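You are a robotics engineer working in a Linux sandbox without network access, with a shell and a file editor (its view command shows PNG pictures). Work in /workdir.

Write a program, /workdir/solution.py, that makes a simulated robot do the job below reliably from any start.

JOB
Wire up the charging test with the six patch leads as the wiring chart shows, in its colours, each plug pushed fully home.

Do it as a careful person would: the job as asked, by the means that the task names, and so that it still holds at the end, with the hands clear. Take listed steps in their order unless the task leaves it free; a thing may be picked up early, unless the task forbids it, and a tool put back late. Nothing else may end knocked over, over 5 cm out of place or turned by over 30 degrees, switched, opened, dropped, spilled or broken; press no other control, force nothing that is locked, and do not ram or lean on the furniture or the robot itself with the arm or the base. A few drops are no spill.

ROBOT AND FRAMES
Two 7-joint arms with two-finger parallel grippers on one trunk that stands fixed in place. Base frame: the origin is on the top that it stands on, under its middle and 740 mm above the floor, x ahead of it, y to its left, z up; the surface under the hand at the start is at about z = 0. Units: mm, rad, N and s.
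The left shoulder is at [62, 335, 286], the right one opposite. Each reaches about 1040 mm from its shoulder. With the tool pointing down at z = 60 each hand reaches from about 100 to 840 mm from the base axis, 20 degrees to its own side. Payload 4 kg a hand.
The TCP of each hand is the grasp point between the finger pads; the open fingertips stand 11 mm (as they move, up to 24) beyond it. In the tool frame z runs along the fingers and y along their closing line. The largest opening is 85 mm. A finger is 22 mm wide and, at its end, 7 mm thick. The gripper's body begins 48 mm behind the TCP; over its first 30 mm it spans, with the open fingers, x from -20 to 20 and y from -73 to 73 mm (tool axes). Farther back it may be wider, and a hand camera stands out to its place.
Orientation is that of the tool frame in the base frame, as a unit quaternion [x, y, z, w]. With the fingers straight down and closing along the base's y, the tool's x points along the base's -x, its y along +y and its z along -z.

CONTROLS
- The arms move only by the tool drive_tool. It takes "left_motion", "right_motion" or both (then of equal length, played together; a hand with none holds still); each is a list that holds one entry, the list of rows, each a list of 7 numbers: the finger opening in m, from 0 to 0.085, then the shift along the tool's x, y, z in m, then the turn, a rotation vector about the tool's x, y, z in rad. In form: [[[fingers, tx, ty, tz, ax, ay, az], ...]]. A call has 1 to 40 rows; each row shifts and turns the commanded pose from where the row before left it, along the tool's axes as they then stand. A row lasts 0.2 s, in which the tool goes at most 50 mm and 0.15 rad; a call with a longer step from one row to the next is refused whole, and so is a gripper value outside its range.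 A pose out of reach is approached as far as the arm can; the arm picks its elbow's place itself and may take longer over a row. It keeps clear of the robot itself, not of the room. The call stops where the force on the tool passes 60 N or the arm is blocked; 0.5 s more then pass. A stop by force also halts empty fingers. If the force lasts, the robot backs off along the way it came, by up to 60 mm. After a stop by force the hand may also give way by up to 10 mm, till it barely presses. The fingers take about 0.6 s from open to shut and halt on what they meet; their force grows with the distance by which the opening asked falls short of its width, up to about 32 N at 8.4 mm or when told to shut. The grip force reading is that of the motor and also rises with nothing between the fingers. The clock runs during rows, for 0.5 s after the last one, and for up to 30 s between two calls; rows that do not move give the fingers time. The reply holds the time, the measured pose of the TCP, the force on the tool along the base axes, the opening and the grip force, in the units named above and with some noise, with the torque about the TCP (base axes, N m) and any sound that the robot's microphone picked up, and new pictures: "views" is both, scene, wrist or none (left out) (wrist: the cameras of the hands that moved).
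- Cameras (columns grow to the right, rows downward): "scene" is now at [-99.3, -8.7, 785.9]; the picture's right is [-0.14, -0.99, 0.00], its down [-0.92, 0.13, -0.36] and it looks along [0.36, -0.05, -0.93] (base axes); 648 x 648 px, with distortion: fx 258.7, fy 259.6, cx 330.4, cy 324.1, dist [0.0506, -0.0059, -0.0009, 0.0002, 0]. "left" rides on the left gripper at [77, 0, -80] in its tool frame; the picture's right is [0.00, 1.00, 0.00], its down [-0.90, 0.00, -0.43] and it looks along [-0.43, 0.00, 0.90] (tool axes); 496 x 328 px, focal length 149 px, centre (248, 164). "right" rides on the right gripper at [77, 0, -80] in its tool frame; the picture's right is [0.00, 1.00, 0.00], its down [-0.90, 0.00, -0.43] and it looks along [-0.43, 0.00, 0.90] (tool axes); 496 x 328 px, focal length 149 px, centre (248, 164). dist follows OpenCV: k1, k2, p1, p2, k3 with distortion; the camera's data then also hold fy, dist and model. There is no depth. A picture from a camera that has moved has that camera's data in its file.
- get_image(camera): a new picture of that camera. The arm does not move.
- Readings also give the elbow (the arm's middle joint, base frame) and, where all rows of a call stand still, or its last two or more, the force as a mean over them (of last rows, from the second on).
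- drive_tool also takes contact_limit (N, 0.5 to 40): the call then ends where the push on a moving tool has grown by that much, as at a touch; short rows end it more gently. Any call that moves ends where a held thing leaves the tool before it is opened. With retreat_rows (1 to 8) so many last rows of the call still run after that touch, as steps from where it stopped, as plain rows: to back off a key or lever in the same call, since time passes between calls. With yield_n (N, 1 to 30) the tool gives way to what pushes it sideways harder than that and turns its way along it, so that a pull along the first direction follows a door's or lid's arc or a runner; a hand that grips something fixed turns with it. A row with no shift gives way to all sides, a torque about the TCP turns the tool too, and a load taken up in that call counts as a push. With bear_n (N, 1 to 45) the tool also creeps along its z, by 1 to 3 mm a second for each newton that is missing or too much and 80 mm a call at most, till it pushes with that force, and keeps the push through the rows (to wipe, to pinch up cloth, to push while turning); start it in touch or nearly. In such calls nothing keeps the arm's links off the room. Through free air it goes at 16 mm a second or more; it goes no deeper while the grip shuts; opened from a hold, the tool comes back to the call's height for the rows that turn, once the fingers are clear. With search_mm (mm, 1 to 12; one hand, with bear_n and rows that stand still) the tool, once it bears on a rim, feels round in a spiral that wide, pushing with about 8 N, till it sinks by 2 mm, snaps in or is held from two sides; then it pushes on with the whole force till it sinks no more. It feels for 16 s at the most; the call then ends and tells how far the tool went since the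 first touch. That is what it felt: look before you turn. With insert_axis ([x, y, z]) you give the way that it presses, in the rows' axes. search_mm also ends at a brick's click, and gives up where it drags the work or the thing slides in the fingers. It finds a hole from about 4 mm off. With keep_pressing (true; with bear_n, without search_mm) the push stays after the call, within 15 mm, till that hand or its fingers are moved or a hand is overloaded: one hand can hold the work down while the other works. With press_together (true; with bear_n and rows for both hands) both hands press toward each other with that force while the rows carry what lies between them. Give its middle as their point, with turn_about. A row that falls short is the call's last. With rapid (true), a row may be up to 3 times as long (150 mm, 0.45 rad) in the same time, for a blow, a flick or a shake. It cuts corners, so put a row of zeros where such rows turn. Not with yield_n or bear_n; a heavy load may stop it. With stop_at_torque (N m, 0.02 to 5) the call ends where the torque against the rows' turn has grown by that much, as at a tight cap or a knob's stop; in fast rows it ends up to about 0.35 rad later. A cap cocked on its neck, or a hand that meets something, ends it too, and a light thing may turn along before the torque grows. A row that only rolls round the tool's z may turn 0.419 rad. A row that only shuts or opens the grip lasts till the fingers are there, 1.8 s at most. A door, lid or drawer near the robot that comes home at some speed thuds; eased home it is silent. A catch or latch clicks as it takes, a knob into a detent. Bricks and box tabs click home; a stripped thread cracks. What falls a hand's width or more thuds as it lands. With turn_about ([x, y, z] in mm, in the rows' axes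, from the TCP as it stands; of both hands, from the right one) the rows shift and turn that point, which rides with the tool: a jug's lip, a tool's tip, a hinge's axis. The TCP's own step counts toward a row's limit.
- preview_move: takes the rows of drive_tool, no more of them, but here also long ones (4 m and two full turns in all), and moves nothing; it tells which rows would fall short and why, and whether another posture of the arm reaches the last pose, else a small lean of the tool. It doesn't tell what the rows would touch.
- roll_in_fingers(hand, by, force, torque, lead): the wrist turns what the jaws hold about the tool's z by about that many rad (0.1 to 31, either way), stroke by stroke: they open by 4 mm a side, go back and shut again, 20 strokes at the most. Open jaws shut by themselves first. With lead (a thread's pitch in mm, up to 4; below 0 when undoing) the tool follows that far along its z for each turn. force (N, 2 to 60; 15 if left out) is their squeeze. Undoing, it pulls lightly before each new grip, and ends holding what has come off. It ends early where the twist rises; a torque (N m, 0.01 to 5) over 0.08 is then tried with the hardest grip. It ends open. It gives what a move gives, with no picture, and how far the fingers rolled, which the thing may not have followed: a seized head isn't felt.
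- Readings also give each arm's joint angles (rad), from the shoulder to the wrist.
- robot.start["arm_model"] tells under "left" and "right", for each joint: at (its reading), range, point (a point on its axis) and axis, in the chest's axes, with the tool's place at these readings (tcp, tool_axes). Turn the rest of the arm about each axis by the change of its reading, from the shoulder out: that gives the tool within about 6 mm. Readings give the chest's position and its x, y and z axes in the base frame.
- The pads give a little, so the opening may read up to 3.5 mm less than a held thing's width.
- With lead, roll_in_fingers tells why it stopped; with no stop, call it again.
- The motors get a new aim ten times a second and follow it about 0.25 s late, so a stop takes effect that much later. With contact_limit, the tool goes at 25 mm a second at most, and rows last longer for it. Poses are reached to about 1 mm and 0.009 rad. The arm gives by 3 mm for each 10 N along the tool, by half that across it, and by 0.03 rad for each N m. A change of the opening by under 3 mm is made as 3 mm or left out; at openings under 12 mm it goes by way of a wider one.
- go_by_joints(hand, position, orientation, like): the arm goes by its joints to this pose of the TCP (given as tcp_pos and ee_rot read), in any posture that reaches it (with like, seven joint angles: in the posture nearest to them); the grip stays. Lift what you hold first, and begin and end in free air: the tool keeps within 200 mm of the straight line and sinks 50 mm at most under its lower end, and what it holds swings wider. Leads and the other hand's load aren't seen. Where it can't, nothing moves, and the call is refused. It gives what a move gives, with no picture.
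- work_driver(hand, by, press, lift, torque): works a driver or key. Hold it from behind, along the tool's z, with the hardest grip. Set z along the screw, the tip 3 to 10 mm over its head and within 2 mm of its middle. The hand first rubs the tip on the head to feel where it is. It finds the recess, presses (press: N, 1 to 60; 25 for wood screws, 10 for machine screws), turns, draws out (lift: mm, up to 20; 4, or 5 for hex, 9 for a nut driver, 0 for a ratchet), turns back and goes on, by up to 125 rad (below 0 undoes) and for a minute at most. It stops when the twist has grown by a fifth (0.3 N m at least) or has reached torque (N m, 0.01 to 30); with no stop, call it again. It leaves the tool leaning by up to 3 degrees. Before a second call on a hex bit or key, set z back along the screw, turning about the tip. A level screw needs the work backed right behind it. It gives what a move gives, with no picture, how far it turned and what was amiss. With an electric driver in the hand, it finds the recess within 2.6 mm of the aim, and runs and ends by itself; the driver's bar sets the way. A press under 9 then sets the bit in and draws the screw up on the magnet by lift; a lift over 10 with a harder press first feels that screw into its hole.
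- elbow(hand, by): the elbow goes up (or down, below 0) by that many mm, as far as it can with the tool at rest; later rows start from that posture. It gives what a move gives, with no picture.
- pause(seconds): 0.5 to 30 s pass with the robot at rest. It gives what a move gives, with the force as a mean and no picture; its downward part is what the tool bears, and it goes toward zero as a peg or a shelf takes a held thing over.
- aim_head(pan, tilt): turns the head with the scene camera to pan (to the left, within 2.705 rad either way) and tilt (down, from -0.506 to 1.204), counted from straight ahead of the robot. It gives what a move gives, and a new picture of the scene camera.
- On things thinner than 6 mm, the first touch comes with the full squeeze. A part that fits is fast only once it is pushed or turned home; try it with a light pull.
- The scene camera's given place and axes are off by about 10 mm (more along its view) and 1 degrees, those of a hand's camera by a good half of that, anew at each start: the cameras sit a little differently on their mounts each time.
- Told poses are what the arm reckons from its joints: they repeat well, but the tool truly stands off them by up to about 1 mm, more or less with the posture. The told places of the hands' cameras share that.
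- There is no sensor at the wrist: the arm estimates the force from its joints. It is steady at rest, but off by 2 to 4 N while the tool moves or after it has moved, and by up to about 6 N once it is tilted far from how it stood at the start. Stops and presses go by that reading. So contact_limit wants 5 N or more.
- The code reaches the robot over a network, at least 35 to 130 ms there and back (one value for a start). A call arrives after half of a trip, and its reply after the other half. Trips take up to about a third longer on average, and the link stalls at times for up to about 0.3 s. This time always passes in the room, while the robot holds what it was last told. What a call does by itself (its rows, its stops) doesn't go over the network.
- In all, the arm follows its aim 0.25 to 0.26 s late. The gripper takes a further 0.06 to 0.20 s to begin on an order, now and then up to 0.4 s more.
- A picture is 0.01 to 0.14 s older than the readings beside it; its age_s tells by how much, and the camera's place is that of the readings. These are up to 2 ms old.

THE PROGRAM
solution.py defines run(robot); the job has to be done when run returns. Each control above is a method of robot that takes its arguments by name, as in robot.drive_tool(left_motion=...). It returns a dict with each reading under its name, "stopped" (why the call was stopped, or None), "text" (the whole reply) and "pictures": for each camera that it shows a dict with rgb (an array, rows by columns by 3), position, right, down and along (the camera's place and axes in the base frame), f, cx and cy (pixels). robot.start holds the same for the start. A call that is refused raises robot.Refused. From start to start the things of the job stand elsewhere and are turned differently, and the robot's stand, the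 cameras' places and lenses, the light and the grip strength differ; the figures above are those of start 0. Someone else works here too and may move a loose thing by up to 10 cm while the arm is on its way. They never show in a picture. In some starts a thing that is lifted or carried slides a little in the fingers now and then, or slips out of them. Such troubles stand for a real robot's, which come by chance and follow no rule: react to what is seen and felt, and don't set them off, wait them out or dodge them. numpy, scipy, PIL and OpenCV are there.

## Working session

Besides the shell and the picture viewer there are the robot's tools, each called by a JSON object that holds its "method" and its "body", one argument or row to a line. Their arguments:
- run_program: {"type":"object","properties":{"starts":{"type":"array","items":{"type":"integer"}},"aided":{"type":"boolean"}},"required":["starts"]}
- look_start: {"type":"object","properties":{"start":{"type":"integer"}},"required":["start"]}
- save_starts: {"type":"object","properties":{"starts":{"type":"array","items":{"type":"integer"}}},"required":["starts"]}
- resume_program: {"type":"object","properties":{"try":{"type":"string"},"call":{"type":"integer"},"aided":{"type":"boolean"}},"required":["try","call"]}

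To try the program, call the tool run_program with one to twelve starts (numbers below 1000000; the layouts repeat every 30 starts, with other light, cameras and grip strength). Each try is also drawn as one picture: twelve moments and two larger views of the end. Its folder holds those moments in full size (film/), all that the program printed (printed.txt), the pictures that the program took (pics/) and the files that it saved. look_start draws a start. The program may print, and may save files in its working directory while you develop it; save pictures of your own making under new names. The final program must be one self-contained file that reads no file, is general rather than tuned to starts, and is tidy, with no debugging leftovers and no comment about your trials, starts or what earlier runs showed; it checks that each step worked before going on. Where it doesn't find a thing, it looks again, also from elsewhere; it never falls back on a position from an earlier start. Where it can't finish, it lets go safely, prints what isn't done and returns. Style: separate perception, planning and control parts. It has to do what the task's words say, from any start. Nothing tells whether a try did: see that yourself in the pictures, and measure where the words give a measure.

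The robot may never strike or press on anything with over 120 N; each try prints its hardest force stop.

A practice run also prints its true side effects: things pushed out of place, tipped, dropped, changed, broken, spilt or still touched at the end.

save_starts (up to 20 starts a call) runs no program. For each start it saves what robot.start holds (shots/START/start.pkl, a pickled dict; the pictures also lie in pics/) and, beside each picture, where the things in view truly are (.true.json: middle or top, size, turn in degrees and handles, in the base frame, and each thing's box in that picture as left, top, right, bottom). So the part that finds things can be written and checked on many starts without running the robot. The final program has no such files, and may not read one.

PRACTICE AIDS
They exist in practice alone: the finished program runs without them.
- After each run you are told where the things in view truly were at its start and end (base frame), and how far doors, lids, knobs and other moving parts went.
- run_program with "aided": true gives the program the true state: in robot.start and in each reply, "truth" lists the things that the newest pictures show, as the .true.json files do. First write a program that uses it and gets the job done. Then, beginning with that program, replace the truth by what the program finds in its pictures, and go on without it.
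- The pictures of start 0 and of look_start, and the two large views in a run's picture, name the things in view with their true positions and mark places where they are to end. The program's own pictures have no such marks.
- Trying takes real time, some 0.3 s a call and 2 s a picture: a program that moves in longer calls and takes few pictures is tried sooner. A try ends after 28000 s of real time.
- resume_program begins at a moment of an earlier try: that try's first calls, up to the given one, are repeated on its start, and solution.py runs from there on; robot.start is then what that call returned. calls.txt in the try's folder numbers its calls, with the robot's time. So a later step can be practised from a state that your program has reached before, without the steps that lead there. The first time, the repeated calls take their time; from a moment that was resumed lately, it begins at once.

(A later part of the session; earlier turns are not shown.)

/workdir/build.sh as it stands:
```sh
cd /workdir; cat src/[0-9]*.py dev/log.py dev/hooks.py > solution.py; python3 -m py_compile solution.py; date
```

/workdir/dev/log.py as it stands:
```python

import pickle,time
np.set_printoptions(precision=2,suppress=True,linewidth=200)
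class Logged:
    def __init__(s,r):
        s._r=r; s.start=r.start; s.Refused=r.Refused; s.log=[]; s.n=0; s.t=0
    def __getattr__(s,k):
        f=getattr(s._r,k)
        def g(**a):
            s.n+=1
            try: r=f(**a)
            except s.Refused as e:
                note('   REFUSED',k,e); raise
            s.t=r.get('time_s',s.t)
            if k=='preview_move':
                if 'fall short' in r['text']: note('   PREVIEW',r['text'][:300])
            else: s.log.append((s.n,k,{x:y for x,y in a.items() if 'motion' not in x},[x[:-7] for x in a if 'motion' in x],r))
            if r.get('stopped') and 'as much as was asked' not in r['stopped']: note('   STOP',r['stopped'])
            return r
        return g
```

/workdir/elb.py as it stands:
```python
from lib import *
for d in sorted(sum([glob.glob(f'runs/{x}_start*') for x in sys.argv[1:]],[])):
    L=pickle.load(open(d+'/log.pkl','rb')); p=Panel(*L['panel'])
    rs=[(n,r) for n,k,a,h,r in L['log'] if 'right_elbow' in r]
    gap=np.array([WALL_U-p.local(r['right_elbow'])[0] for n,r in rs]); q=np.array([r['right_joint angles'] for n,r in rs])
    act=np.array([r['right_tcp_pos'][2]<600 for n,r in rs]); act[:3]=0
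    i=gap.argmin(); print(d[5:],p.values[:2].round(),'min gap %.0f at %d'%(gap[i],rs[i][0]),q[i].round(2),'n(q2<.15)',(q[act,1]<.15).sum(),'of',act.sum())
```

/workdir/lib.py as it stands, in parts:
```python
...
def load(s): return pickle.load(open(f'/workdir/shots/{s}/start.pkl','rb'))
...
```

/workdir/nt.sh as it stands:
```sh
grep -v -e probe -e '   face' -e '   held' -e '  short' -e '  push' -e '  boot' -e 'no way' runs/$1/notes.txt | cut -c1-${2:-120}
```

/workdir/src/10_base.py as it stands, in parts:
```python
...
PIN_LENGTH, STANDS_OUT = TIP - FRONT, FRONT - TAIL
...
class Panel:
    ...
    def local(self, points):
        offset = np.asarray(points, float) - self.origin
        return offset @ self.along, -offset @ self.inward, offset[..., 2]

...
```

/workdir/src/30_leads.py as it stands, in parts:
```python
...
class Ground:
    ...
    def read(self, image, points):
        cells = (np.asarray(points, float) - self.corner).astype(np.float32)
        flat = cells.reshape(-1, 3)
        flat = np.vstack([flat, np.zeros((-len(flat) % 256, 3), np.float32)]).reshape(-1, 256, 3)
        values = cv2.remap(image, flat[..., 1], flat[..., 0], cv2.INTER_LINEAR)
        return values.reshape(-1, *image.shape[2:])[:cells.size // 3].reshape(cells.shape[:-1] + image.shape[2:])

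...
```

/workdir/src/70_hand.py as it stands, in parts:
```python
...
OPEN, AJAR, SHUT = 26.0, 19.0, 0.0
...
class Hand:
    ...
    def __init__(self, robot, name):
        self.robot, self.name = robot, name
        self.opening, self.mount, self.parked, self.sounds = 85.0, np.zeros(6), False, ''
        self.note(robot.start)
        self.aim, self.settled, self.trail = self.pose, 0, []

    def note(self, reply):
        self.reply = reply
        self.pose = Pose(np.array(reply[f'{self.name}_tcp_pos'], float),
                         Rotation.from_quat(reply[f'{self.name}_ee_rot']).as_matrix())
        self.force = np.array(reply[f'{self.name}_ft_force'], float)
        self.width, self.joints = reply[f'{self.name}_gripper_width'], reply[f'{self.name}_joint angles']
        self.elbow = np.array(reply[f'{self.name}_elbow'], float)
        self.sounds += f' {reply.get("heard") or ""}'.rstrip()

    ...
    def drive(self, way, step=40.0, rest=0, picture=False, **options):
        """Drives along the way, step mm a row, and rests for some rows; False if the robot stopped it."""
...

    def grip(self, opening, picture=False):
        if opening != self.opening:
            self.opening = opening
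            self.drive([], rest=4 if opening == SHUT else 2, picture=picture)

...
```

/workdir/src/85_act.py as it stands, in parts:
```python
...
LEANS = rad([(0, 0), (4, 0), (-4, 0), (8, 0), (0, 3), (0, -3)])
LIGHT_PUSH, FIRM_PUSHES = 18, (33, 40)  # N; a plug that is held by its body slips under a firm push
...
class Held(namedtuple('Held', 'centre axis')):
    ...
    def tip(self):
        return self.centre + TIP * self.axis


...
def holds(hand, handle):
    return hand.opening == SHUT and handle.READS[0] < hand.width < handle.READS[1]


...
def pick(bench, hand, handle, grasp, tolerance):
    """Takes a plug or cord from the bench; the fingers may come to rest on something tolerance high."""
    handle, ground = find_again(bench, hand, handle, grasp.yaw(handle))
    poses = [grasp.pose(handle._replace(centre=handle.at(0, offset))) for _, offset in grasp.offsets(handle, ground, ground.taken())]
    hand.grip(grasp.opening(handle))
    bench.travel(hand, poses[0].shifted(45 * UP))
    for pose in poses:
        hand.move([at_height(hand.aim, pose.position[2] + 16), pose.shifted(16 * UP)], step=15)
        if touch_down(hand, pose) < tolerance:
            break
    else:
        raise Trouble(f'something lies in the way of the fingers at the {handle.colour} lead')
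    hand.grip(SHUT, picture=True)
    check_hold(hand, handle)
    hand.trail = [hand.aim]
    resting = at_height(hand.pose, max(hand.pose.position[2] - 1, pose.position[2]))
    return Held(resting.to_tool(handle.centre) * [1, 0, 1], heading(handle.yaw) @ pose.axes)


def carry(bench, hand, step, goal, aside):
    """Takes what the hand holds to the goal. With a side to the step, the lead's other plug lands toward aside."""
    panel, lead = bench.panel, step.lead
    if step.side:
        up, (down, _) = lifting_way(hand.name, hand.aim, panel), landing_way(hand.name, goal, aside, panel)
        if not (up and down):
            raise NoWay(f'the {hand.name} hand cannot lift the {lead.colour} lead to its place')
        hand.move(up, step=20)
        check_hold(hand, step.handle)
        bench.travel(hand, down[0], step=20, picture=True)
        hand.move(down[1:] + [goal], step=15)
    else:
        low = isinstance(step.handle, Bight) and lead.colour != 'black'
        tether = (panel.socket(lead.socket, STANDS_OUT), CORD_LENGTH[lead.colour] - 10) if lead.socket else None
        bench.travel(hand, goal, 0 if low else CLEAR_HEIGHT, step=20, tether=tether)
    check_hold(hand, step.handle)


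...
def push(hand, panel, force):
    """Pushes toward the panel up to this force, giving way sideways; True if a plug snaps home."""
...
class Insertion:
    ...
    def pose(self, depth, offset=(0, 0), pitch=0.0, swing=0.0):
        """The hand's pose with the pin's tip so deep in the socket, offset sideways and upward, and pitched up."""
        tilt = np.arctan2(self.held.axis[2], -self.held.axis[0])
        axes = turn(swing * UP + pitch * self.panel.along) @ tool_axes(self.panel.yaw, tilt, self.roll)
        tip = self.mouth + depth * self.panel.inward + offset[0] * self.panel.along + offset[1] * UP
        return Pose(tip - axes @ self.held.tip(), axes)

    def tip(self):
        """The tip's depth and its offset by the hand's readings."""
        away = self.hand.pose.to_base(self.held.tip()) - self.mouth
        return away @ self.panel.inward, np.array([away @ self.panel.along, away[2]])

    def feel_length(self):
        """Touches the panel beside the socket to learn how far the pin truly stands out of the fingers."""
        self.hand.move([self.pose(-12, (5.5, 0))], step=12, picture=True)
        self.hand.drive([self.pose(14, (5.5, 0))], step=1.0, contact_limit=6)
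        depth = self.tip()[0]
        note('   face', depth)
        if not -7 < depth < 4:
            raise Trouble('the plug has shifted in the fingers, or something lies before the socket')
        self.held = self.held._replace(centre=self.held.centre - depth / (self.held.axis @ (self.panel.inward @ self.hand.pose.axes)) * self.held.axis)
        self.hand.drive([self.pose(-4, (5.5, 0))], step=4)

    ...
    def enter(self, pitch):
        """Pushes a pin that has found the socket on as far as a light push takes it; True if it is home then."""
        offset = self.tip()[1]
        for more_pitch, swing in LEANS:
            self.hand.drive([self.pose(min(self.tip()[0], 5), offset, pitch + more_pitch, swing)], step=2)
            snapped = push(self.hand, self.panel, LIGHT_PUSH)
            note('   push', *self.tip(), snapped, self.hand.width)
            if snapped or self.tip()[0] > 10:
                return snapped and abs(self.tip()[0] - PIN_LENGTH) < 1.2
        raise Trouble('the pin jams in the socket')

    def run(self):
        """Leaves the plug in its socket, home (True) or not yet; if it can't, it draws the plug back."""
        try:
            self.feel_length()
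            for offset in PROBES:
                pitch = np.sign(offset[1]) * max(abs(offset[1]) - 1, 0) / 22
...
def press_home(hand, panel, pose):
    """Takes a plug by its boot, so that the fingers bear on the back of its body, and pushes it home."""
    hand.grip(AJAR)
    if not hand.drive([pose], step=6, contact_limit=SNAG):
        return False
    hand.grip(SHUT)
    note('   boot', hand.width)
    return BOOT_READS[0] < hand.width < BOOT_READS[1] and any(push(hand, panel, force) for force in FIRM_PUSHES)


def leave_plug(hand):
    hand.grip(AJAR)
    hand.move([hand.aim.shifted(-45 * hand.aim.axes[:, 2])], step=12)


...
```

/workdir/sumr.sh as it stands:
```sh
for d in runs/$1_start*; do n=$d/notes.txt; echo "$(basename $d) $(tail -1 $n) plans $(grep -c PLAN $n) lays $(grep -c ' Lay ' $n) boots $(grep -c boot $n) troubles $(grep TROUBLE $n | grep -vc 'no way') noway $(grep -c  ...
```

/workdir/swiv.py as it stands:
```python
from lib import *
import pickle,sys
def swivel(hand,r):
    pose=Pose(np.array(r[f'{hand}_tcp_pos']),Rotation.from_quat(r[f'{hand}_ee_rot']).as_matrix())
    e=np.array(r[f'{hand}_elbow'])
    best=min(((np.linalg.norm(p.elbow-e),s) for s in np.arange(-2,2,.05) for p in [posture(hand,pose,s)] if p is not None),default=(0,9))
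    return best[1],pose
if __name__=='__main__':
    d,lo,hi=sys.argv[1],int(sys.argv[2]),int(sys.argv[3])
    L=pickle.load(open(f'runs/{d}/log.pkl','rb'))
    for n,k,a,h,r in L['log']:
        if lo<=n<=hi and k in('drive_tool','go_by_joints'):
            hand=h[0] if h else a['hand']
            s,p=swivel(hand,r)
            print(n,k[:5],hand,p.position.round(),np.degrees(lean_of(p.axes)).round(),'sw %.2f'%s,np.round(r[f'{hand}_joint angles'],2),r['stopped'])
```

```bash
cd /workdir && cp -r src old/src_v6a && cat ed.py && python3 - <<'E'
import re
def sub(f,a,b):
    s=open(f).read(); assert s.count(a)==1,(f,a,s.count(a)); open(f,'w').write(s.replace(a,b))
f='src/85_act.py'
sub(f,'''        """Pushes a pin that has found the socket on as far as a light push takes it; True if it is home then."""
        offset = self.tip()[1]
        for more_pitch, swing in LEANS:
            self.hand.drive([self.pose(min(self.tip()[0], 5), offset, pitch + more_pitch, swing)], step=2)
            snapped = push(self.hand, self.panel, LIGHT_PUSH)
            note('   push', *self.tip(), snapped, self.hand.width)
            if snapped or self.tip()[0] > 10:
                return snapped and abs(self.tip()[0] - PIN_LENGTH) < 1.2
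''','''        """Pushes a pin that has found the socket on as far as a light push takes it; True if it is home then.

        A pin that jams is leaned: first up, or first down if the hand sagged under the push.
        """
        offset, sense = self.tip()[1], 0
        for more_pitch, swing in LEANS:
            self.hand.drive([self.pose(min(self.tip()[0], 5), offset, pitch + sense * more_pitch, swing)], step=2)
            if not holds(self.hand, Plug):
                return False
            snapped = push(self.hand, self.panel, LIGHT_PUSH)
            depth, (_, rise) = self.tip()
            if snapped or depth > 10:
                return snapped and abs(depth - PIN_LENGTH) < 1.2
            sense = sense or (-1 if rise < -1.8 else 1)
''')
s=open(f).read()
s=re.sub(r'\n *note\(.*','',s)
s=s.replace('hand.grip(SHUT, picture=True)','hand.grip(SHUT)').replace('down[0], step=20, picture=True)','down[0], step=20)').replace('step=12, picture=True)','step=12)')
open(f,'w').write(s)
f='src/30_leads.py'
s=open(f).read(); s=re.sub(r'\n *note\(.*','',s); open(f,'w').write(s)
f='src/70_hand.py'
sub(f,'def grip(self, opening, picture=False):','def grip(self, opening):')
sub(f,'rest=4 if opening == SHUT else 2, picture=picture)','rest=4 if opening == SHUT else 2)')
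s=open(f).read(); s=s.replace('self.note(','self.take_readings(').replace('def note(self, reply)','def take_readings(self, reply)'); open(f,'w').write(s)
E
grep -n "note\|picture=True" src/*.py; grep -n "\.note" dev/*.py *.py | grep -v solution | head
cat >> dev/hooks.py <<'E'
def _wrap(owner,name,after):
    f=getattr(owner,name) if owner else globals()[name]
    def g(*a,**k):
        r=f(*a,**k); after(r,*a,**k); return r
    if owner: setattr(owner,name,g)
    else: globals()[name]=g
_wrap(None,'push',lambda r,hand,panel,force: note('   pushed',force,np.array(panel.local(hand.pose.position)),r,hand.width))
_wrap(Insertion,'probe',lambda r,s,o,p: note('   probe',np.round(o,1),r,*s.tip(),s.hand.force))
_wrap(Insertion,'feel_length',lambda r,s: note('   face',s.held.centre))
_wrap(Insertion,'enter',lambda r,s,p: note('   push end',*s.tip(),r,s.hand.width))
_wrap(None,'press_home',lambda r,hand,panel,pose: note('   boot',r,hand.width))
_wrap(None,'shortfall',lambda r,v,p,pa,s: note('   short',s,r))
_wrap(None,'find_loose_plugs',lambda r,b,s: note('LOOSE',r))
E
bash build.sh; for f in src/*.py; do echo "$f: $(head -3 $f | grep -c '^$') $(tail -1 $f | cut -c1-40)"; done
```

```text
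def sub(f,a,b,cnt=1):
    f='/workdir/src/'+f if '/' not in f else f
    s=open(f).read(); assert a in s,(f,a); open(f,'w').write(s.replace(a,b,cnt))
def between(f,a,b,new):
    f='/workdir/src/'+f if '/' not in f else f
    s=open(f).read(); i=s.index(a); j=s.index(b,i+1) if b else len(s); open(f,'w').write(s[:i]+new+s[j:])
src/80_bench.py:75:                self.travel(hand, pose, lowest=CLEAR_HEIGHT, picture=True)
insp.py:3:lib.note=lambda *a:None
short.py:9:import lib; lib.note=note
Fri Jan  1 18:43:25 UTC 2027
src/10_base.py: 1 
src/20_panel.py: 1 
src/30_leads.py: 1     return short if least < 0.75 else np
src/50_reach.py: 1 
src/60_plan.py: 2         return self.long_step(due[0])
src/70_hand.py: 1 
src/80_bench.py: 1         return found, sum(plug.score > 0
src/85_act.py: 2     raise Trouble(f'the {hand.name} hand
src/90_job.py: 1                 print(f'Not done: the {c
```

```bash
cd /workdir && cat > final.sh <<'E'
cd /workdir; python3 - <<'P'
import glob
open('solution.py','w').write('\n\n\n'.join(open(f).read().strip('\n') for f in sorted(glob.glob('src/[0-9]*.py')))+'\n')
P
python3 -m py_compile solution.py; wc solution.py; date
E
bash final.sh; python3 -m pyflakes solution.py 2>&1 | head; awk 'length>130' solution.py | wc -l; awk 'length>120' solution.py | wc -l; python3 - <<'E'
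import re,collections
s=open('solution.py').read()
names=re.findall(r'^\s*(?:def|class) (\w+)',s,re.M)+[n for l in re.findall(r'^([A-Z_, ]+) = ',s,re.M) for n in l.replace(' ','').split(',')]
c=collections.Counter(re.findall(r'\w+',s))
print([n for n in names if c[n]<2])
E
bash build.sh
```

```text
  2014  12567 105011 solution.py
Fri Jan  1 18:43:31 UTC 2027
python3.13: No module named pyflakes
24
67
[]
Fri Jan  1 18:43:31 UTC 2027
```

{"method": "run_program", "body": {
  "starts": [47,42,39,37,53,46,28,35]
}}

```text
start 47: the program ran to its end; ended at 1553 s after 669 calls; force stops 0; side effects: none; picture: runs/026_start47/film.png
truly, at the start (base frame, mm): red patch lead middle [237.0, 413.0, 3.0]; red banana plug middle [204.0, 328.0, 6.0], turned 10.0 degrees; red banana plug middle [247.0, 323.0, 6.0], turned 158.0 degrees; red patch lead middle [324.0, 349.0, 3.0]; red banana plug middle [293.0, 264.0, 6.0], turned 11.0 degrees; red banana plug middle [336.0, 259.0, 6.0], turned 160.0 degrees; red patch lead middle [352.0, -38.0, 4.0]; red banana plug middle [308.0, 41.0, 6.0], turned -164.0 degrees; red banana plug middle [343.0, 51.0, 6.0], turned -163.0 degrees; black patch lead middle [284.0, 61.0, 2.0]; black banana plug middle [191.0, 200.0, 6.0], turned 36.0 degrees; black banana plug middle [231.0, 221.0, 6.0], turned 36.0 degrees; yellow patch lead middle [380.0, -234.0, 3.0]; yellow banana plug middle [352.0, -147.0, 6.0], turned 161.0 degrees; yellow banana plug middle [396.0, -144.0, 6.0], turned 42.0 degrees; blue patch lead middle [197.0, -371.0, 3.0]
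truly, at the end (base frame, mm): red patch lead middle [325.0, 3.0, 29.0]; red banana plug middle [406.0, -41.0, 50.0], turned -90.0 degrees; red banana plug middle [406.0, 48.0, 50.0], turned 91.0 degrees; red patch lead middle [339.0, 214.0, 29.0]; red banana plug middle [406.0, 271.0, 50.0], turned -95.0 degrees; red banana plug middle [406.0, 181.0, 50.0], turned 90.0 degrees; red patch lead middle [332.0, 120.0, 31.0]; red banana plug middle [406.0, 77.0, 50.0], turned 87.0 degrees; red banana plug middle [406.0, 141.0, 50.0], turned 89.0 degrees; black patch lead middle [315.0, 114.0, 31.0]; black banana plug middle [406.0, -77.0, 50.0], turned -91.0 degrees; black banana plug middle [406.0, 315.0, 50.0], turned 94.0 degrees; yellow patch lead middle [329.0, -210.0, 26.0]; yellow banana plug middle [406.0, -149.0, 50.0], turned -90.0 degrees; yellow banana plug middle [406.0, -267.0, 50.0], turned -41.0 degrees; blue patch lead middle [331.0, -173.0, 38.0]

start 42: the program ran to its end; ended at 1521 s after 692 calls; force stops 0; side effects: none; picture: runs/026_start42/film.png
truly, at the start (base frame, mm): red patch lead middle [175.0, 253.0, 3.0]; red banana plug middle [182.0, 163.0, 6.0], turned 36.0 degrees; red banana plug middle [224.0, 177.0, 6.0], turned -176.0 degrees; red patch lead middle [344.0, 246.0, 3.0]; red banana plug middle [291.0, 172.0, 6.0], turned -4.0 degrees; red banana plug middle [331.0, 156.0, 6.0], turned 144.0 degrees; red patch lead middle [273.0, -107.0, 3.0]; red banana plug middle [301.0, -20.0, 6.0], turned 9.0 degrees; red banana plug middle [338.0, -43.0, 6.0], turned 118.0 degrees; black patch lead middle [204.0, -226.0, 4.0]; black banana plug middle [136.0, -73.0, 6.0], turned 22.0 degrees; black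 banana plug middle [179.0, -62.0, 6.0], turned 17.0 degrees; yellow patch lead middle [334.0, -417.0, 3.0]; yellow banana plug middle [289.0, -337.0, 6.0], turned 150.0 degrees; yellow banana plug middle [331.0, -326.0, 6.0], turned 93.0 degrees; blue patch lead middle [191.0, -361.0, 3.0]
truly, at the end (base frame, mm): red patch lead middle [326.0, -95.0, 26.0]; red banana plug middle [406.0, -141.0, 50.0], turned -91.0 degrees; red banana plug middle [406.0, -52.0, 50.0], turned -98.0 degrees; red patch lead middle [337.0, 120.0, 29.0]; red banana plug middle [406.0, 171.0, 50.0], turned 109.0 degrees; red banana plug middle [406.0, 81.0, 50.0], turned 89.0 degrees; red patch lead middle [321.0, 9.0, 31.0]; red banana plug middle [406.0, 41.0, 50.0], turned -83.0 degrees; red banana plug middle [406.0, -23.0, 50.0], turned 92.0 degrees; black patch lead middle [281.0, 20.0, 18.0]; black banana plug middle [406.0, 215.0, 50.0], turned -88.0 degrees; black banana plug middle [406.0, -177.0, 50.0], turned 90.0 degrees; yellow patch lead middle [336.0, -318.0, 31.0]; yellow banana plug middle [406.0, -367.0, 50.0], turned -90.0 degrees; yellow banana plug middle [406.0, -249.0, 50.0], turned 81.0 degrees; blue patch lead middle [340.0, -279.0, 31.0]
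Trying again: the plug has shifted in the fingers, or something lies before the socket.

start 39: the program ran to its end; ended at 1591 s after 703 calls; force stops 0; side effects: none; picture: runs/026_start39/film.png
truly, at the start (base frame, mm): red patch lead middle [161.0, 389.0, 3.0]; red banana plug middle [151.0, 299.0, 6.0], turned 26.0 degrees; red banana plug middle [195.0, 305.0, 6.0], turned 174.0 degrees; red patch lead middle [333.0, 331.0, 3.0]; red banana plug middle [275.0, 261.0, 6.0], turned -7.0 degrees; red banana plug middle [315.0, 242.0, 6.0], turned 141.0 degrees; red patch lead middle [319.0, 1.0, 3.0]; red banana plug middle [336.0, 90.0, 6.0], turned 28.0 degrees; red banana plug middle [376.0, 72.0, 6.0], turned 128.0 degrees; black patch lead middle [257.0, -79.0, 2.0]; black banana plug middle [170.0, 65.0, 6.0], turned 30.0 degrees; black banana plug middle [210.0, 82.0, 6.0], turned 29.0 degrees; yellow patch lead middle [336.0, -299.0, 3.0]; yellow banana plug middle [312.0, -211.0, 6.0], turned 145.0 degrees; yellow banana plug middle [356.0, -210.0, 6.0], turned 63.0 degrees; blue patch lead middle [130.0, -204.0, 3.0]
truly, at the end (base frame, mm): red patch lead middle [326.0, 4.0, 26.0]; red banana plug middle [406.0, -41.0, 50.0], turned -91.0 degrees; red banana plug middle [406.0, 48.0, 50.0], turned 91.0 degrees; red patch lead middle [337.0, 219.0, 29.0]; red banana plug middle [406.0, 271.0, 50.0], turned -91.0 degrees; red banana plug middle [406.0, 181.0, 50.0], turned 90.0 degrees; red patch lead middle [331.0, 119.0, 32.0]; red banana plug middle [406.0, 77.0, 50.0], turned 81.0 degrees; red banana plug middle [406.0, 141.0, 50.0], turned 89.0 degrees; black patch lead middle [325.0, 97.0, 28.0]; black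 banana plug middle [406.0, -77.0, 50.0], turned -90.0 degrees; black banana plug middle [406.0, 315.0, 50.0], turned 85.0 degrees; yellow patch lead middle [340.0, -204.0, 29.0]; yellow banana plug middle [406.0, -267.0, 50.0], turned -89.0 degrees; yellow banana plug middle [406.0, -149.0, 50.0], turned 90.0 degrees; blue patch lead middle [331.0, -173.0, 45.0]

start 37: the program ran to its end; ended at 1608 s after 735 calls; force stops 0; side effects: none; picture: runs/026_start37/film.png
truly, at the start (base frame, mm): red patch lead middle [278.0, 176.0, 3.0]; red banana plug middle [209.0, 118.0, 6.0], turned -19.0 degrees; red banana plug middle [244.0, 92.0, 6.0], turned 130.0 degrees; red patch lead middle [373.0, 148.0, 3.0]; red banana plug middle [319.0, 75.0, 6.0], turned -5.0 degrees; red banana plug middle [359.0, 59.0, 6.0], turned 143.0 degrees; red patch lead middle [304.0, -223.0, 3.0]; red banana plug middle [299.0, -132.0, 6.0], turned 30.0 degrees; red banana plug middle [342.0, -140.0, 6.0], turned 139.0 degrees; black patch lead middle [157.0, -259.0, 2.0]; black banana plug middle [90.0, -105.0, 6.0], turned 23.0 degrees; black banana plug middle [132.0, -93.0, 6.0], turned 21.0 degrees; yellow patch lead middle [295.0, -408.0, 3.0]; yellow banana plug middle [319.0, -320.0, 6.0], turned 127.0 degrees; yellow banana plug middle [357.0, -342.0, 6.0], turned 5.0 degrees; blue patch lead middle [211.0, -482.0, 3.0]
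truly, at the end (base frame, mm): red patch lead middle [325.0, 75.0, 29.0]; red banana plug middle [406.0, 31.0, 50.0], turned -104.0 degrees; red banana plug middle [406.0, 121.0, 50.0], turned 90.0 degrees; red patch lead middle [327.0, -144.0, 25.0]; red banana plug middle [406.0, -191.0, 50.0], turned -90.0 degrees; red banana plug middle [406.0, -102.0, 50.0], turned 91.0 degrees; red patch lead middle [325.0, -29.0, 27.0]; red banana plug middle [406.0, -9.0, 50.0], turned 75.0 degrees; red banana plug middle [406.0, -73.0, 50.0], turned 89.0 degrees; black patch lead middle [317.0, -40.0, 32.0]; black banana plug middle [406.0, 165.0, 50.0], turned 85.0 degrees; black banana plug middle [406.0, -227.0, 50.0], turned -91.0 degrees; yellow patch lead middle [337.0, -366.0, 31.0]; yellow banana plug middle [406.0, -417.0, 50.0], turned -91.0 degrees; yellow banana plug middle [406.0, -299.0, 50.0], turned 71.0 degrees; blue patch lead middle [340.0, -329.0, 30.0]

start 53: the program ran to its end; ended at 1590 s after 722 calls; force stops 0; side effects: none; picture: runs/026_start53/film.png
truly, at the start (base frame, mm): red patch lead middle [95.0, 208.0, 3.0]; red banana plug middle [97.0, 117.0, 6.0], turned 33.0 degrees; red banana plug middle [140.0, 129.0, 6.0], turned -179.0 degrees; red patch lead middle [348.0, 230.0, 3.0]; red banana plug middle [326.0, 142.0, 6.0], turned 17.0 degrees; red banana plug middle [370.0, 142.0, 6.0], turned 165.0 degrees; red patch lead middle [302.0, -219.0, 3.0]; red banana plug middle [276.0, -131.0, 6.0], turned 159.0 degrees; red banana plug middle [320.0, -129.0, 6.0], turned 154.0 degrees; black patch lead middle [268.0, -98.0, 2.0]; black banana plug middle [274.0, 44.0, 6.0], turned 30.0 degrees;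 black banana plug middle [314.0, 61.0, 6.0], turned 28.0 degrees; yellow patch lead middle [348.0, -451.0, 3.0]; yellow banana plug middle [329.0, -362.0, 6.0], turned 155.0 degrees; yellow banana plug middle [373.0, -364.0, 6.0], turned 33.0 degrees; blue patch lead middle [171.0, -356.0, 3.0]
truly, at the end (base frame, mm): red patch lead middle [326.0, -97.0, 26.0]; red banana plug middle [406.0, -141.0, 50.0], turned -91.0 degrees; red banana plug middle [406.0, -52.0, 50.0], turned 91.0 degrees; red patch lead middle [336.0, 120.0, 30.0]; red banana plug middle [406.0, 171.0, 50.0], turned -94.0 degrees; red banana plug middle [406.0, 81.0, 50.0], turned 90.0 degrees; red patch lead middle [332.0, 18.0, 30.0]; red banana plug middle [406.0, -23.0, 50.0], turned 88.0 degrees; red banana plug middle [406.0, 41.0, 50.0], turned 90.0 degrees; black patch lead middle [310.0, 32.0, 30.0]; black banana plug middle [406.0, -177.0, 50.0], turned -86.0 degrees; black banana plug middle [406.0, 215.0, 50.0], turned -96.0 degrees; yellow patch lead middle [327.0, -310.0, 30.0]; yellow banana plug middle [406.0, -249.0, 50.0], turned -89.0 degrees; yellow banana plug middle [406.0, -367.0, 50.0], turned 89.0 degrees; blue patch lead middle [339.0, -279.0, 30.0]

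start 46: the program ran to its end; ended at 1407 s after 660 calls; force stops 0; side effects: none; picture: runs/026_start46/film.png
truly, at the start (base frame, mm): red patch lead middle [217.0, 307.0, 3.0]; red banana plug middle [187.0, 222.0, 6.0], turned 12.0 degrees; red banana plug middle [231.0, 217.0, 6.0], turned 160.0 degrees; red patch lead middle [377.0, 305.0, 3.0]; red banana plug middle [341.0, 222.0, 6.0], turned 9.0 degrees; red banana plug middle [384.0, 215.0, 6.0], turned 157.0 degrees; red patch lead middle [309.0, -64.0, 3.0]; red banana plug middle [333.0, 24.0, 6.0], turned 18.0 degrees; red banana plug middle [372.0, 2.0, 6.0], turned 124.0 degrees; black patch lead middle [273.0, -15.0, 2.0]; black banana plug middle [276.0, 130.0, 6.0], turned 27.0 degrees; black banana plug middle [317.0, 145.0, 6.0], turned 25.0 degrees; yellow patch lead middle [290.0, -259.0, 3.0]; yellow banana plug middle [280.0, -168.0, 6.0], turned 149.0 degrees; yellow banana plug middle [324.0, -175.0, 6.0], turned 39.0 degrees; blue patch lead middle [169.0, -312.0, 3.0]
truly, at the end (base frame, mm): red patch lead middle [326.0, -46.0, 26.0]; red banana plug middle [406.0, -91.0, 50.0], turned -91.0 degrees; red banana plug middle [406.0, -2.0, 50.0], turned 92.0 degrees; red patch lead middle [336.0, 171.0, 29.0]; red banana plug middle [406.0, 221.0, 50.0], turned -91.0 degrees; red banana plug middle [406.0, 131.0, 50.0], turned 90.0 degrees; red patch lead middle [331.0, 69.0, 31.0]; red banana plug middle [406.0, 27.0, 50.0], turned 73.0 degrees; red banana plug middle [406.0, 91.0, 50.0], turned 90.0 degrees; black patch lead middle [296.0, 68.0, 26.0]; black banana plug middle [406.0, 265.0, 50.0], turned -90.0 degrees; black banana plug middle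 [406.0, -127.0, 50.0], turned -90.0 degrees; yellow patch lead middle [328.0, -256.0, 27.0]; yellow banana plug middle [406.0, -199.0, 50.0], turned -68.0 degrees; yellow banana plug middle [406.0, -317.0, 50.0], turned 89.0 degrees; blue patch lead middle [332.0, -222.0, 42.0]

start 28: the program ran to its end; ended at 2027 s after 935 calls; force stops 0; side effects: none; picture: runs/026_start28/film.png
truly, at the start (base frame, mm): red patch lead middle [22.0, 202.0, 3.0]; red banana plug middle [56.0, 118.0, 6.0], turned 54.0 degrees; red banana plug middle [91.0, 144.0, 6.0], turned -158.0 degrees; red patch lead middle [320.0, 304.0, 3.0]; red banana plug middle [281.0, 222.0, 6.0], turned 6.0 degrees; red banana plug middle [324.0, 213.0, 6.0], turned 154.0 degrees; red patch lead middle [333.0, -119.0, 3.0]; red banana plug middle [275.0, -51.0, 6.0], turned 62.0 degrees; red banana plug middle [314.0, -29.0, 6.0], turned -167.0 degrees; black patch lead middle [143.0, 2.0, 2.0]; black banana plug middle [207.0, 157.0, 6.0], turned -23.0 degrees; black banana plug middle [245.0, 135.0, 6.0], turned -24.0 degrees; yellow patch lead middle [235.0, -289.0, 3.0]; yellow banana plug middle [265.0, -203.0, 6.0], turned 124.0 degrees; yellow banana plug middle [302.0, -227.0, 6.0], turned 2.0 degrees; blue patch lead middle [343.0, -471.0, 3.0]
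truly, at the end (base frame, mm): red patch lead middle [276.0, 177.0, 26.0]; red banana plug middle [356.0, 131.0, 50.0], turned -98.0 degrees; red banana plug middle [356.0, 221.0, 50.0], turned 90.0 degrees; red patch lead middle [276.0, -43.0, 26.0]; red banana plug middle [356.0, -91.0, 50.0], turned -90.0 degrees; red banana plug middle [356.0, -2.0, 50.0], turned 108.0 degrees; red patch lead middle [283.0, 73.0, 30.0]; red banana plug middle [356.0, 27.0, 50.0], turned -89.0 degrees; red banana plug middle [356.0, 91.0, 50.0], turned 90.0 degrees; black patch lead middle [288.0, 81.0, 35.0]; black banana plug middle [356.0, 265.0, 50.0], turned -91.0 degrees; black banana plug middle [356.0, -127.0, 50.0], turned 91.0 degrees; yellow patch lead middle [276.0, -262.0, 32.0]; yellow banana plug middle [356.0, -199.0, 50.0], turned -88.0 degrees; yellow banana plug middle [356.0, -317.0, 50.0], turned 90.0 degrees; blue patch lead middle [285.0, -231.0, 31.0]
Trying again: the black lead does not lie as was thought.
Trying again: the black lead does not lie as was thought.
Trying again: the black lead does not lie as was thought.
Trying again: the right hand did not get to [285. 282.  56.]: stopped in row 31 (right hand): the force on the tool changed by as much as was asked; the commanded pose now lies on the row's line, as far along as the tool got.
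Trying again: the black lead does not lie as was thought.
Trying again: the black lead does not lie as was thought.

start 35: the program ran to its end; ended at 1314 s after 601 calls; force stops 0; side effects: none; picture: runs/026_start35/film.png
truly, at the start (base frame, mm): red patch lead middle [133.0, 228.0, 3.0]; red banana plug middle [89.0, 149.0, 6.0], turned 3.0 degrees; red banana plug middle [132.0, 138.0, 6.0], turned 151.0 degrees; red patch lead middle [309.0, 257.0, 3.0]; red banana plug middle [273.0, 173.0, 6.0], turned 9.0 degrees; red banana plug middle [316.0, 167.0, 6.0], turned 157.0 degrees; red patch lead middle [342.0, -123.0, 3.0]; red banana plug middle [286.0, -51.0, 6.0], turned 64.0 degrees; red banana plug middle [326.0, -33.0, 6.0], turned 173.0 degrees; black patch lead middle [233.0, -155.0, 2.0]; black banana plug middle [174.0, -4.0, 6.0], turned 29.0 degrees; black banana plug middle [214.0, 14.0, 6.0], turned 27.0 degrees; yellow patch lead middle [292.0, -338.0, 3.0]; yellow banana plug middle [316.0, -250.0, 6.0], turned 108.0 degrees; yellow banana plug middle [354.0, -271.0, 6.0], turned 45.0 degrees; blue patch lead middle [215.0, -410.0, 3.0]
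truly, at the end (base frame, mm): red patch lead middle [324.0, -95.0, 29.0]; red banana plug middle [406.0, -141.0, 50.0], turned -90.0 degrees; red banana plug middle [406.0, -52.0, 50.0], turned 159.0 degrees; red patch lead middle [326.0, 125.0, 27.0]; red banana plug middle [406.0, 81.0, 50.0], turned 112.0 degrees; red banana plug middle [406.0, 171.0, 50.0], turned 91.0 degrees; red patch lead middle [324.0, 8.0, 27.0]; red banana plug middle [406.0, 41.0, 50.0], turned -54.0 degrees; red banana plug middle [406.0, -23.0, 50.0], turned 89.0 degrees; black patch lead middle [309.0, 20.0, 25.0]; black banana plug middle [406.0, 215.0, 50.0], turned -91.0 degrees; black banana plug middle [406.0, -177.0, 50.0], turned 93.0 degrees; yellow patch lead middle [341.0, -315.0, 30.0]; yellow banana plug middle [406.0, -367.0, 50.0], turned -90.0 degrees; yellow banana plug middle [406.0, -249.0, 50.0], turned -86.0 degrees; blue patch lead middle [340.0, -279.0, 31.0]
```

```bash
cd /workdir && bash sumr.sh 026; bash nt.sh 026_start28 150 | tail -50; bash nt.sh 026_start42 150 | grep -B3 -A5 TROUBLE
```

```text
026_start28 [935 2027] END 12 plans 29 lays 16 boots 8 troubles 6 noway 2 stops 1 loose 0
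026_start35 [601 1314] END 12 plans 16 lays 4 boots 7 troubles 0 noway 0 stops 2 loose 0
026_start37 [735 1608] END 12 plans 21 lays 9 boots 5 troubles 0 noway 0 stops 1 loose 0
026_start39 [703 1591] END 12 plans 21 lays 9 boots 8 troubles 0 noway 7 stops 3 loose 0
026_start42 [692 1521] END 12 plans 21 lays 8 boots 6 troubles 1 noway 0 stops 1 loose 0
026_start46 [660 1407] END 12 plans 18 lays 6 boots 7 troubles 0 noway 0 stops 1 loose 0
026_start47 [669 1552] END 12 plans 18 lays 6 boots 8 troubles 0 noway 4 stops 2 loose 0
026_start53 [722 1590] END 12 plans 19 lays 7 boots 8 troubles 0 noway 0 stops 3 loose 0
[47 95] PLAN 1 0.7s 12 Insert 3.5 yellow(469,103,58) left/0/22/0 -> bank S+ s1
[77 167] PLAN 2 0.0s 12 Insert 2.3 yellow(536,39,-16) left/0/22/0 -> voltmeter V s0
[112 236] PLAN 3 0.8s 12 Lay 3.4 red(313,93,118) right/1/24/0 -> red(304,165,60) s1
[149 305] PLAN 4 0.4s 12 Insert 1.4 red(299,164,48) left/0/22/0 -> ammeter A s1
[178 384] PLAN 5 0.0s 12 Insert 0.5 red(323,62,-26) right/0/22/0 -> switch OUT s0
[215 458] PLAN 6 0.9s 12 Lay 9.8 blue(668,88,120) left/0/-24/0 -> blue(304,130,60) s1
[240 544] PLAN 7 0.0s 12 Insert 3.5 blue(312,93,76) left/0/22/0 -> bank S- s-1
[267 610] PLAN 8 0.0s 12 Insert 0.0 blue(339,67,18) left/0/22/0 -> voltmeter COM s0
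[288 666]    STOP stopped in row 39 (left hand): the arm was blocked; the commanded pose is now the measured one
[295 674] PLAN 9 0.9s 12 Lay 4.7 red(41,87,-102) right/0/0/0 -> red(52,70,0) s-1
[360 788] PLAN 10 0.0s 12 Insert 1.4 red(1,61,-4) right/0/22/0 -> ammeter COM s1
[395 877] PLAN 11 0.0s 12 Insert 0.4 red(346,60,-12) left/0/22/0 -> bank + s0
[424 943] PLAN 12 0.8s 12 Lay 21.1 black(128,122,60) right/0/24/0 -> black(-99,82,60) s0
[458 1008] PLAN 13 1.8s 12 Lay 20.0 black~(-49,103,-112) right/0/-24/0 -> black~(-128,89,-112) s0
[479 1049] PLAN 14 2.2s 12 Lay 22.0 black~(-60,96,-89) right/0/-24/0 -> black~(-139,82,-89) s0
[498 1085] PLAN 15 2.1s 12 Lay 25.2 black~(60,53,20) right/0/24/0 -> black~(-127,20,20) s0
[519 1133] PLAN 16 0.3s 12 Lay 8.4 red(121,279,-56) right/0/-12/0 -> red(80,100,-60) s1
[541 1192] PLAN 17 0.0s 12 Insert 2.1 red(105,138,-52) right/0/22/0 -> switch IN s-1
[571 1263] PLAN 18 0.0s 12 Insert 0.0 red(51,61,18) right/0/22/0 -> charger + s0
[606 1325] PLAN 19 1.6s 12 Insert 7.5 black(-76,-25,-46) left/0/22/0 -> bank - s0
[617 1352] TROUBLE the black lead does not lie as was thought
[622 1361] PLAN 20 0.9s 12 Lay 2.7 black(-273,79,80) left/0/-12/0 -> black(392,95,0) s0
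[630 1380] TROUBLE the black lead does not lie as was thought
[635 1394] PLAN 21 1.0s 12 Lay 10.0 black(-278,81,86) left/0/0/0 -> black(392,95,0) s0
[643 1414] TROUBLE the black lead does not lie as was thought
[648 1428] PLAN 22 1.0s 12 Lay 12.7 black(-34,238,-156) right/0/24/-35 -> black(-20,75,25) s0
[667 1481] TROUBLE the right hand did not get to [285. 282.  56.]: stopped in row 31 (right hand): the force on the tool changed by as much as was ask
[722 1562] PLAN 23 3.5s 12 Lay 18.2 black(-73,18,-22) left/0/12/-35 -> black(392,95,0) s0
[733 1593] TROUBLE the black lead does not lie as was thought
[738 1602] PLAN 24 3.1s 12 Lay 19.5 black(-278,79,88) left/0/-12/-35 -> black(392,95,0) s0
[746 1623] TROUBLE the black lead does not lie as was thought
[751 1636] PLAN 25 8.3s 12 Lay 22.5 black~(-224,81,-95) left/0/24/0 -> black~(-207,34,-95) s0
[771 1691] PLAN 26 2.8s 12 Insert 1.4 black(-273,42,98) left/0/22/0 -> bank - s0
[803 1780] PLAN 27 0.1s 12 Lay 13.1 black~(68,202,-29) left/0/-36/0 -> black~(216,229,-29) s0
[824 1818] PLAN 28 0.3s 12 Lay 8.6 black(132,323,132) right/1/-36/35 -> black(-20,95,55) s0
[857 1886] PLAN 29 0.0s 12 Insert 0.1 black(-33,87,56) right/0/22/0 -> charger - s0
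[933 2014] LOOSE {}
[933 2014] LOOSE {}
[933 2014] LOOSE {}
[935 2027] END 12
[540 1240] PLAN 18 0.5s 12 Lay 13.7 black~(265,165,144) right/1/0/0 -> black~(66,280,144) s0
[565 1285] PLAN 19 0.1s 12 Lay 5.1 black(165,213,-92) right/0/-12/0 -> black(392,95,-0) s0
[587 1329] PLAN 20 0.0s 12 Insert 1.2 black(395,93,-34) left/0/22/0 -> bank - s0
[607 1386] TROUBLE the plug has shifted in the fingers, or something lies before the socket
[621 1414] PLAN 21 0.1s 12 Insert 6.1 black(391,93,-40) left/0/22/0 -> bank - s0
[690 1511] LOOSE {}
[690 1511] LOOSE {}
[690 1511] LOOSE {}
[692 1521] END 12
```

View /workdir/runs/026_start28/film.png

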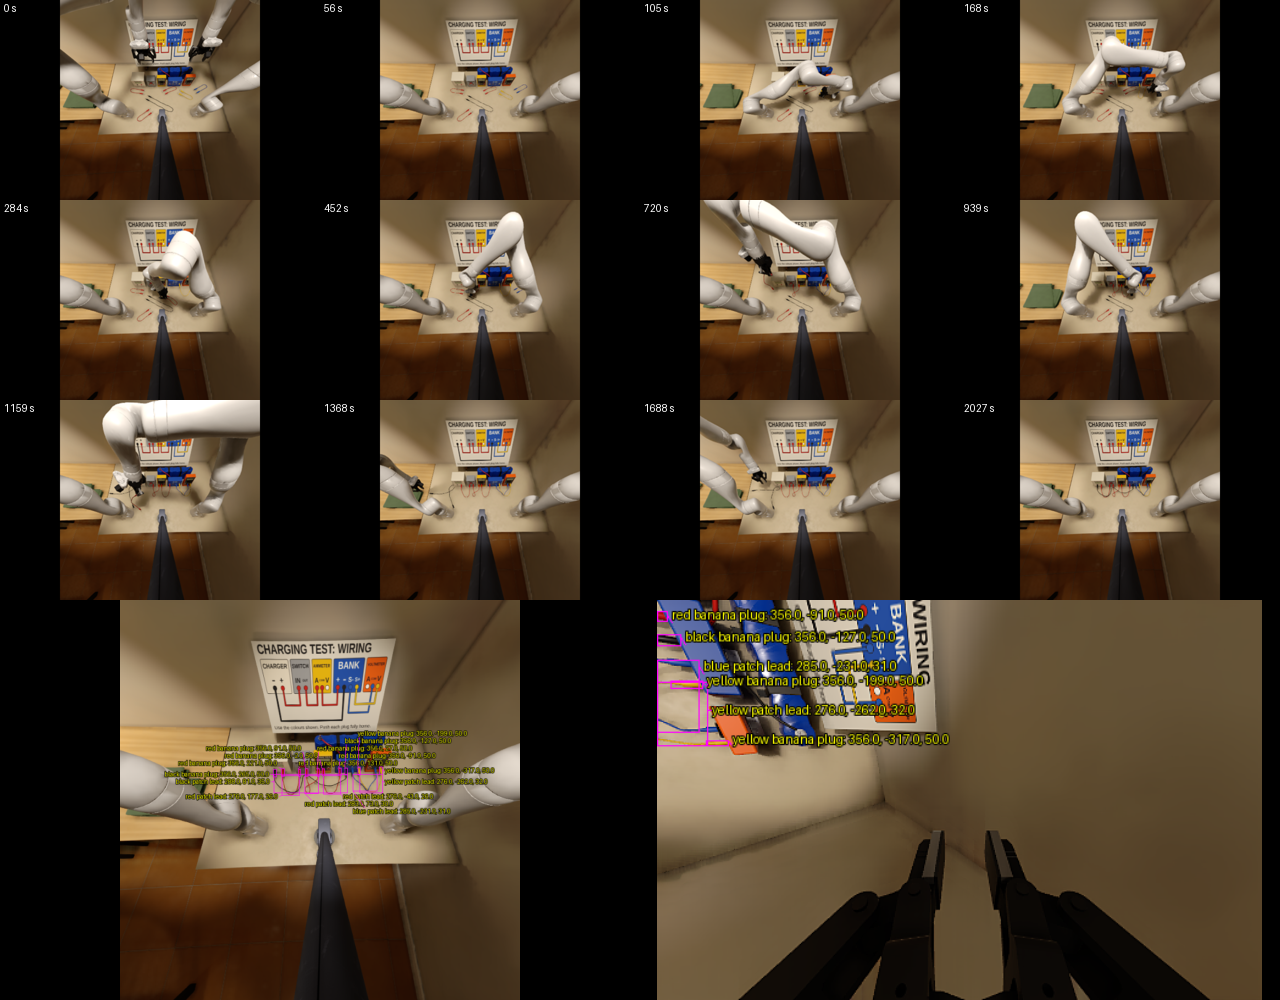

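```bash
cd /workdir && grep -H STOP runs/026_start*/notes.txt | cut -c1-130; python3 elb.py 026; python3 swiv.py 026_start28 280 292; cat maps.py; python3 maps.py 026_start28 12-29
```

```text
runs/026_start28/notes.txt:[288 666]    STOP stopped in row 39 (left hand): the arm was blocked; the commanded pose is now the mea
runs/026_start35/notes.txt:[164 376]    STOP stopped in row 39 (right hand): the arm was blocked; the commanded pose is now the me
runs/026_start35/notes.txt:[264 621]    STOP stopped in row 39 (left hand): the arm was blocked; the commanded pose is now the mea
runs/026_start37/notes.txt:[175 409]    STOP stopped in row 39 (left hand): the arm was blocked; the commanded pose is now the mea
runs/026_start39/notes.txt:[165 384]    STOP stopped in row 39 (right hand): the arm was blocked; the commanded pose is now the me
runs/026_start39/notes.txt:[282 656]    STOP stopped in row 39 (left hand): the arm was blocked; the commanded pose is now the mea
runs/026_start39/notes.txt:[594 1359]    STOP stopped in row 39 (right hand): the arm was blocked; the commanded pose is now the m
runs/026_start42/notes.txt:[376 854]    STOP stopped in row 39 (left hand): the arm was blocked; the commanded pose is now the mea
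runs/026_start46/notes.txt:[524 1182]    STOP stopped in row 39 (right hand): the arm was blocked; the commanded pose is now the m
runs/026_start47/notes.txt:[101 274]    STOP stopped in row 39 (right hand): the arm was blocked; the commanded pose is now the me
runs/026_start47/notes.txt:[600 1432]    STOP stopped in row 39 (right hand): the arm was blocked; the commanded pose is now the m
runs/026_start53/notes.txt:[366 785]    STOP stopped in row 39 (left hand): the arm was blocked; the commanded pose is now the mea
runs/026_start53/notes.txt:[394 846]    STOP stopped in row 39 (left hand): the arm was blocked; the commanded pose is now the mea
runs/026_start53/notes.txt:[475 1053]    STOP stopped in row 39 (left hand): the arm was blocked; the commanded pose is now the me
026_start28 [367. 266.] min gap 94 at 1 [ 2.1  -0.52  1.3   1.72  0.5   1.58  2.3 ] n(q2<.15) 55 of 458
026_start35 [417. 215.] min gap 138 at 1 [ 2.1  -0.54  1.29  1.75  0.52  1.56  2.28] n(q2<.15) 2 of 216
026_start37 [418. 165.] min gap 161 at 494 [-0.91  0.65 -1.37  2.13  0.56  1.1   2.08] n(q2<.15) 37 of 194
026_start39 [418. 315.] min gap 205 at 227 [-0.05  0.21 -0.5   2.21  0.14  0.76  1.51] n(q2<.15) 14 of 225
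026_start42 [418. 215.] min gap 198 at 1 [-0.65  0.46 -1.17  1.52  0.42  1.44  2.61] n(q2<.15) 2 of 164
026_start46 [417. 265.] min gap 128 at 1 [-0.62  0.57 -1.26  1.55  0.55  1.42  2.46] n(q2<.15) 15 of 301
026_start47 [418. 315.] min gap 158 at 471 [-0.33  0.39 -0.97  2.14  0.22  0.84  1.77] n(q2<.15) 13 of 274
026_start53 [418. 215.] min gap 78 at 1 [ 2.07 -0.73  1.35  1.74  0.71  1.59  2.36] n(q2<.15) 73 of 313
280 drive left [ 321. -287.   70.] [ 0. 22. -1.] sw 0.40 [ 1.17  1.05 -0.41  1.05  0.83  1.13  1.37] None
281 drive left [ 326. -287.   71.] [-0. 22.  0.] sw 0.40 [ 1.16  1.06 -0.42  1.03  0.82  1.15  1.41] None
282 drive left [ 330. -288.   71.] [-0. 22.  0.] sw 0.40 [ 1.16  1.06 -0.42  1.03  0.82  1.15  1.42] None
283 drive left [ 330. -288.   71.] [-0. 22.  0.] sw 0.40 [ 1.16  1.06 -0.41  1.02  0.82  1.15  1.42] None
284 drive left [ 340. -288.   71.] [-1. 19.  1.] sw 0.40 [ 1.13  1.09 -0.44  0.96  0.79  1.19  1.5 ] stopped in row 20 (left hand): the force on the tool changed by as much as was asked; the commanded pose now lies on the row's line, as far along as the tool got
285 drive left [ 340. -288.   71.] [-1. 19.  1.] sw 0.40 [ 1.13  1.09 -0.44  0.96  0.79  1.19  1.5 ] None
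286 drive left [ 313. -289.   63.] [ 0. 22. -0.] sw 0.40 [ 1.18  1.07 -0.4   1.04  0.82  1.14  1.37] None
287 drive left [ 313. -289.   63.] [ 0. 22. -0.] sw 0.40 [ 1.18  1.07 -0.4   1.04  0.82  1.14  1.37] None
288 drive left [ 319. -289.   63.] [ 4. 20. -2.] sw 0.40 [ 1.16  1.07 -0.41  1.04  0.78  1.12  1.35] stopped in row 39 (left hand): the arm was blocked; the commanded pose is now the measured one
289 drive left [ 319. -289.   63.] [ 4. 20. -2.] sw 0.35 [ 1.17  1.06 -0.37  1.04  0.76  1.11  1.36] None
290 drive left [ 303. -288.  105.] [ 4. 20. -2.] sw 0.35 [ 1.19  1.   -0.39  1.03  0.73  1.18  1.37] None
291 drive left [ 303. -288.  105.] [ 4. 20. -2.] sw 0.35 [ 1.19  1.   -0.39  1.03  0.73  1.18  1.37] None
import sys,glob,cv2,numpy as np
# usage: maps.py RUN n.. [RUN2 n..]   (n or lo-hi)
fs=[]
for a in sys.argv[1:]:
    if 'start' in a: d=a
    else:
        lo,hi=(map(int,a.split('-')) if '-' in a else (int(a),int(a)))
        fs+=[(d,n) for n in range(lo,hi+1)]
ims=[]
c=2 if len(fs)<=4 else 3
for d,n in fs:
    im=cv2.imread(f'runs/{d}/map%02d.png'%n)
    if im is None: continue
    im=im[55:420,110:1000]; im=cv2.resize(im,None,fx=1560/c/890,fy=1560/c/890,interpolation=cv2.INTER_AREA)
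    cv2.putText(im,f'{d[9:]}:{n}',(5,16),0,.5,(0,255,0),1); im[-1]=90; im[:,-1]=90; ims.append(im)
while len(ims)%c: ims.append(ims[0]*0)
cv2.imwrite('view/a.png',np.vstack([np.hstack(ims[i:i+c]) for i in range(0,len(ims),c)]))
```

```bash
cd /workdir && python3 - <<'E'
import pickle,glob
for d in sorted(glob.glob('runs/026_start*')):
    L=pickle.load(open(d+'/log.pkl','rb'))['log']
    for n,k,a,h,r in L:
        if r.get('stopped') and 'blocked' in r['stopped']:
            print(d[9:],n,a,h,r[h[0]+'_ft_force'],r.get('heard'),r[h[0]+'_gripper_width'])
E
```

```text
start28 288 {'contact_limit': 33, 'yield_n': 2, 'views': 'none'} ['left'] [-1.1, 1.0, 0.5] snap 7.5
start35 164 {'contact_limit': 33, 'yield_n': 2, 'views': 'none'} ['right'] [-0.7, -0.1, -0.2] snap 8.0
start35 264 {'contact_limit': 33, 'yield_n': 2, 'views': 'none'} ['left'] [-1.3, -1.0, -1.6] snap 8.0
start37 175 {'contact_limit': 33, 'yield_n': 2, 'views': 'none'} ['left'] [-0.5, -0.9, -0.7] snap 7.7
start39 165 {'contact_limit': 33, 'yield_n': 2, 'views': 'none'} ['right'] [1.8, -0.1, 0.9] snap 7.1
start39 282 {'contact_limit': 33, 'yield_n': 2, 'views': 'none'} ['left'] [-0.2, 0.0, -0.4] snap 7.1
start39 594 {'contact_limit': 33, 'yield_n': 2, 'views': 'none'} ['right'] [1.4, 2.1, 1.7] snap 7.6
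start42 376 {'contact_limit': 33, 'yield_n': 2, 'views': 'none'} ['left'] [-0.7, 0.6, -0.5] snap 7.2
start46 524 {'contact_limit': 33, 'yield_n': 2, 'views': 'none'} ['right'] [-1.2, 0.5, 1.5] snap 7.6
start47 101 {'contact_limit': 33, 'yield_n': 2, 'views': 'none'} ['right'] [-3.1, 0.5, -1.2] snap 7.6
start47 600 {'contact_limit': 33, 'yield_n': 2, 'views': 'none'} ['right'] [-2.5, 0.0, 0.0] snap 7.2
start53 366 {'contact_limit': 33, 'yield_n': 2, 'views': 'none'} ['left'] [0.2, 0.1, 0.9] snap 8.0
start53 394 {'contact_limit': 33, 'yield_n': 2, 'views': 'none'} ['left'] [-0.2, 0.5, -0.1] snap 8.0
start53 475 {'contact_limit': 33, 'yield_n': 2, 'views': 'none'} ['left'] [-0.6, -0.4, 0.9] snap 8.0
```

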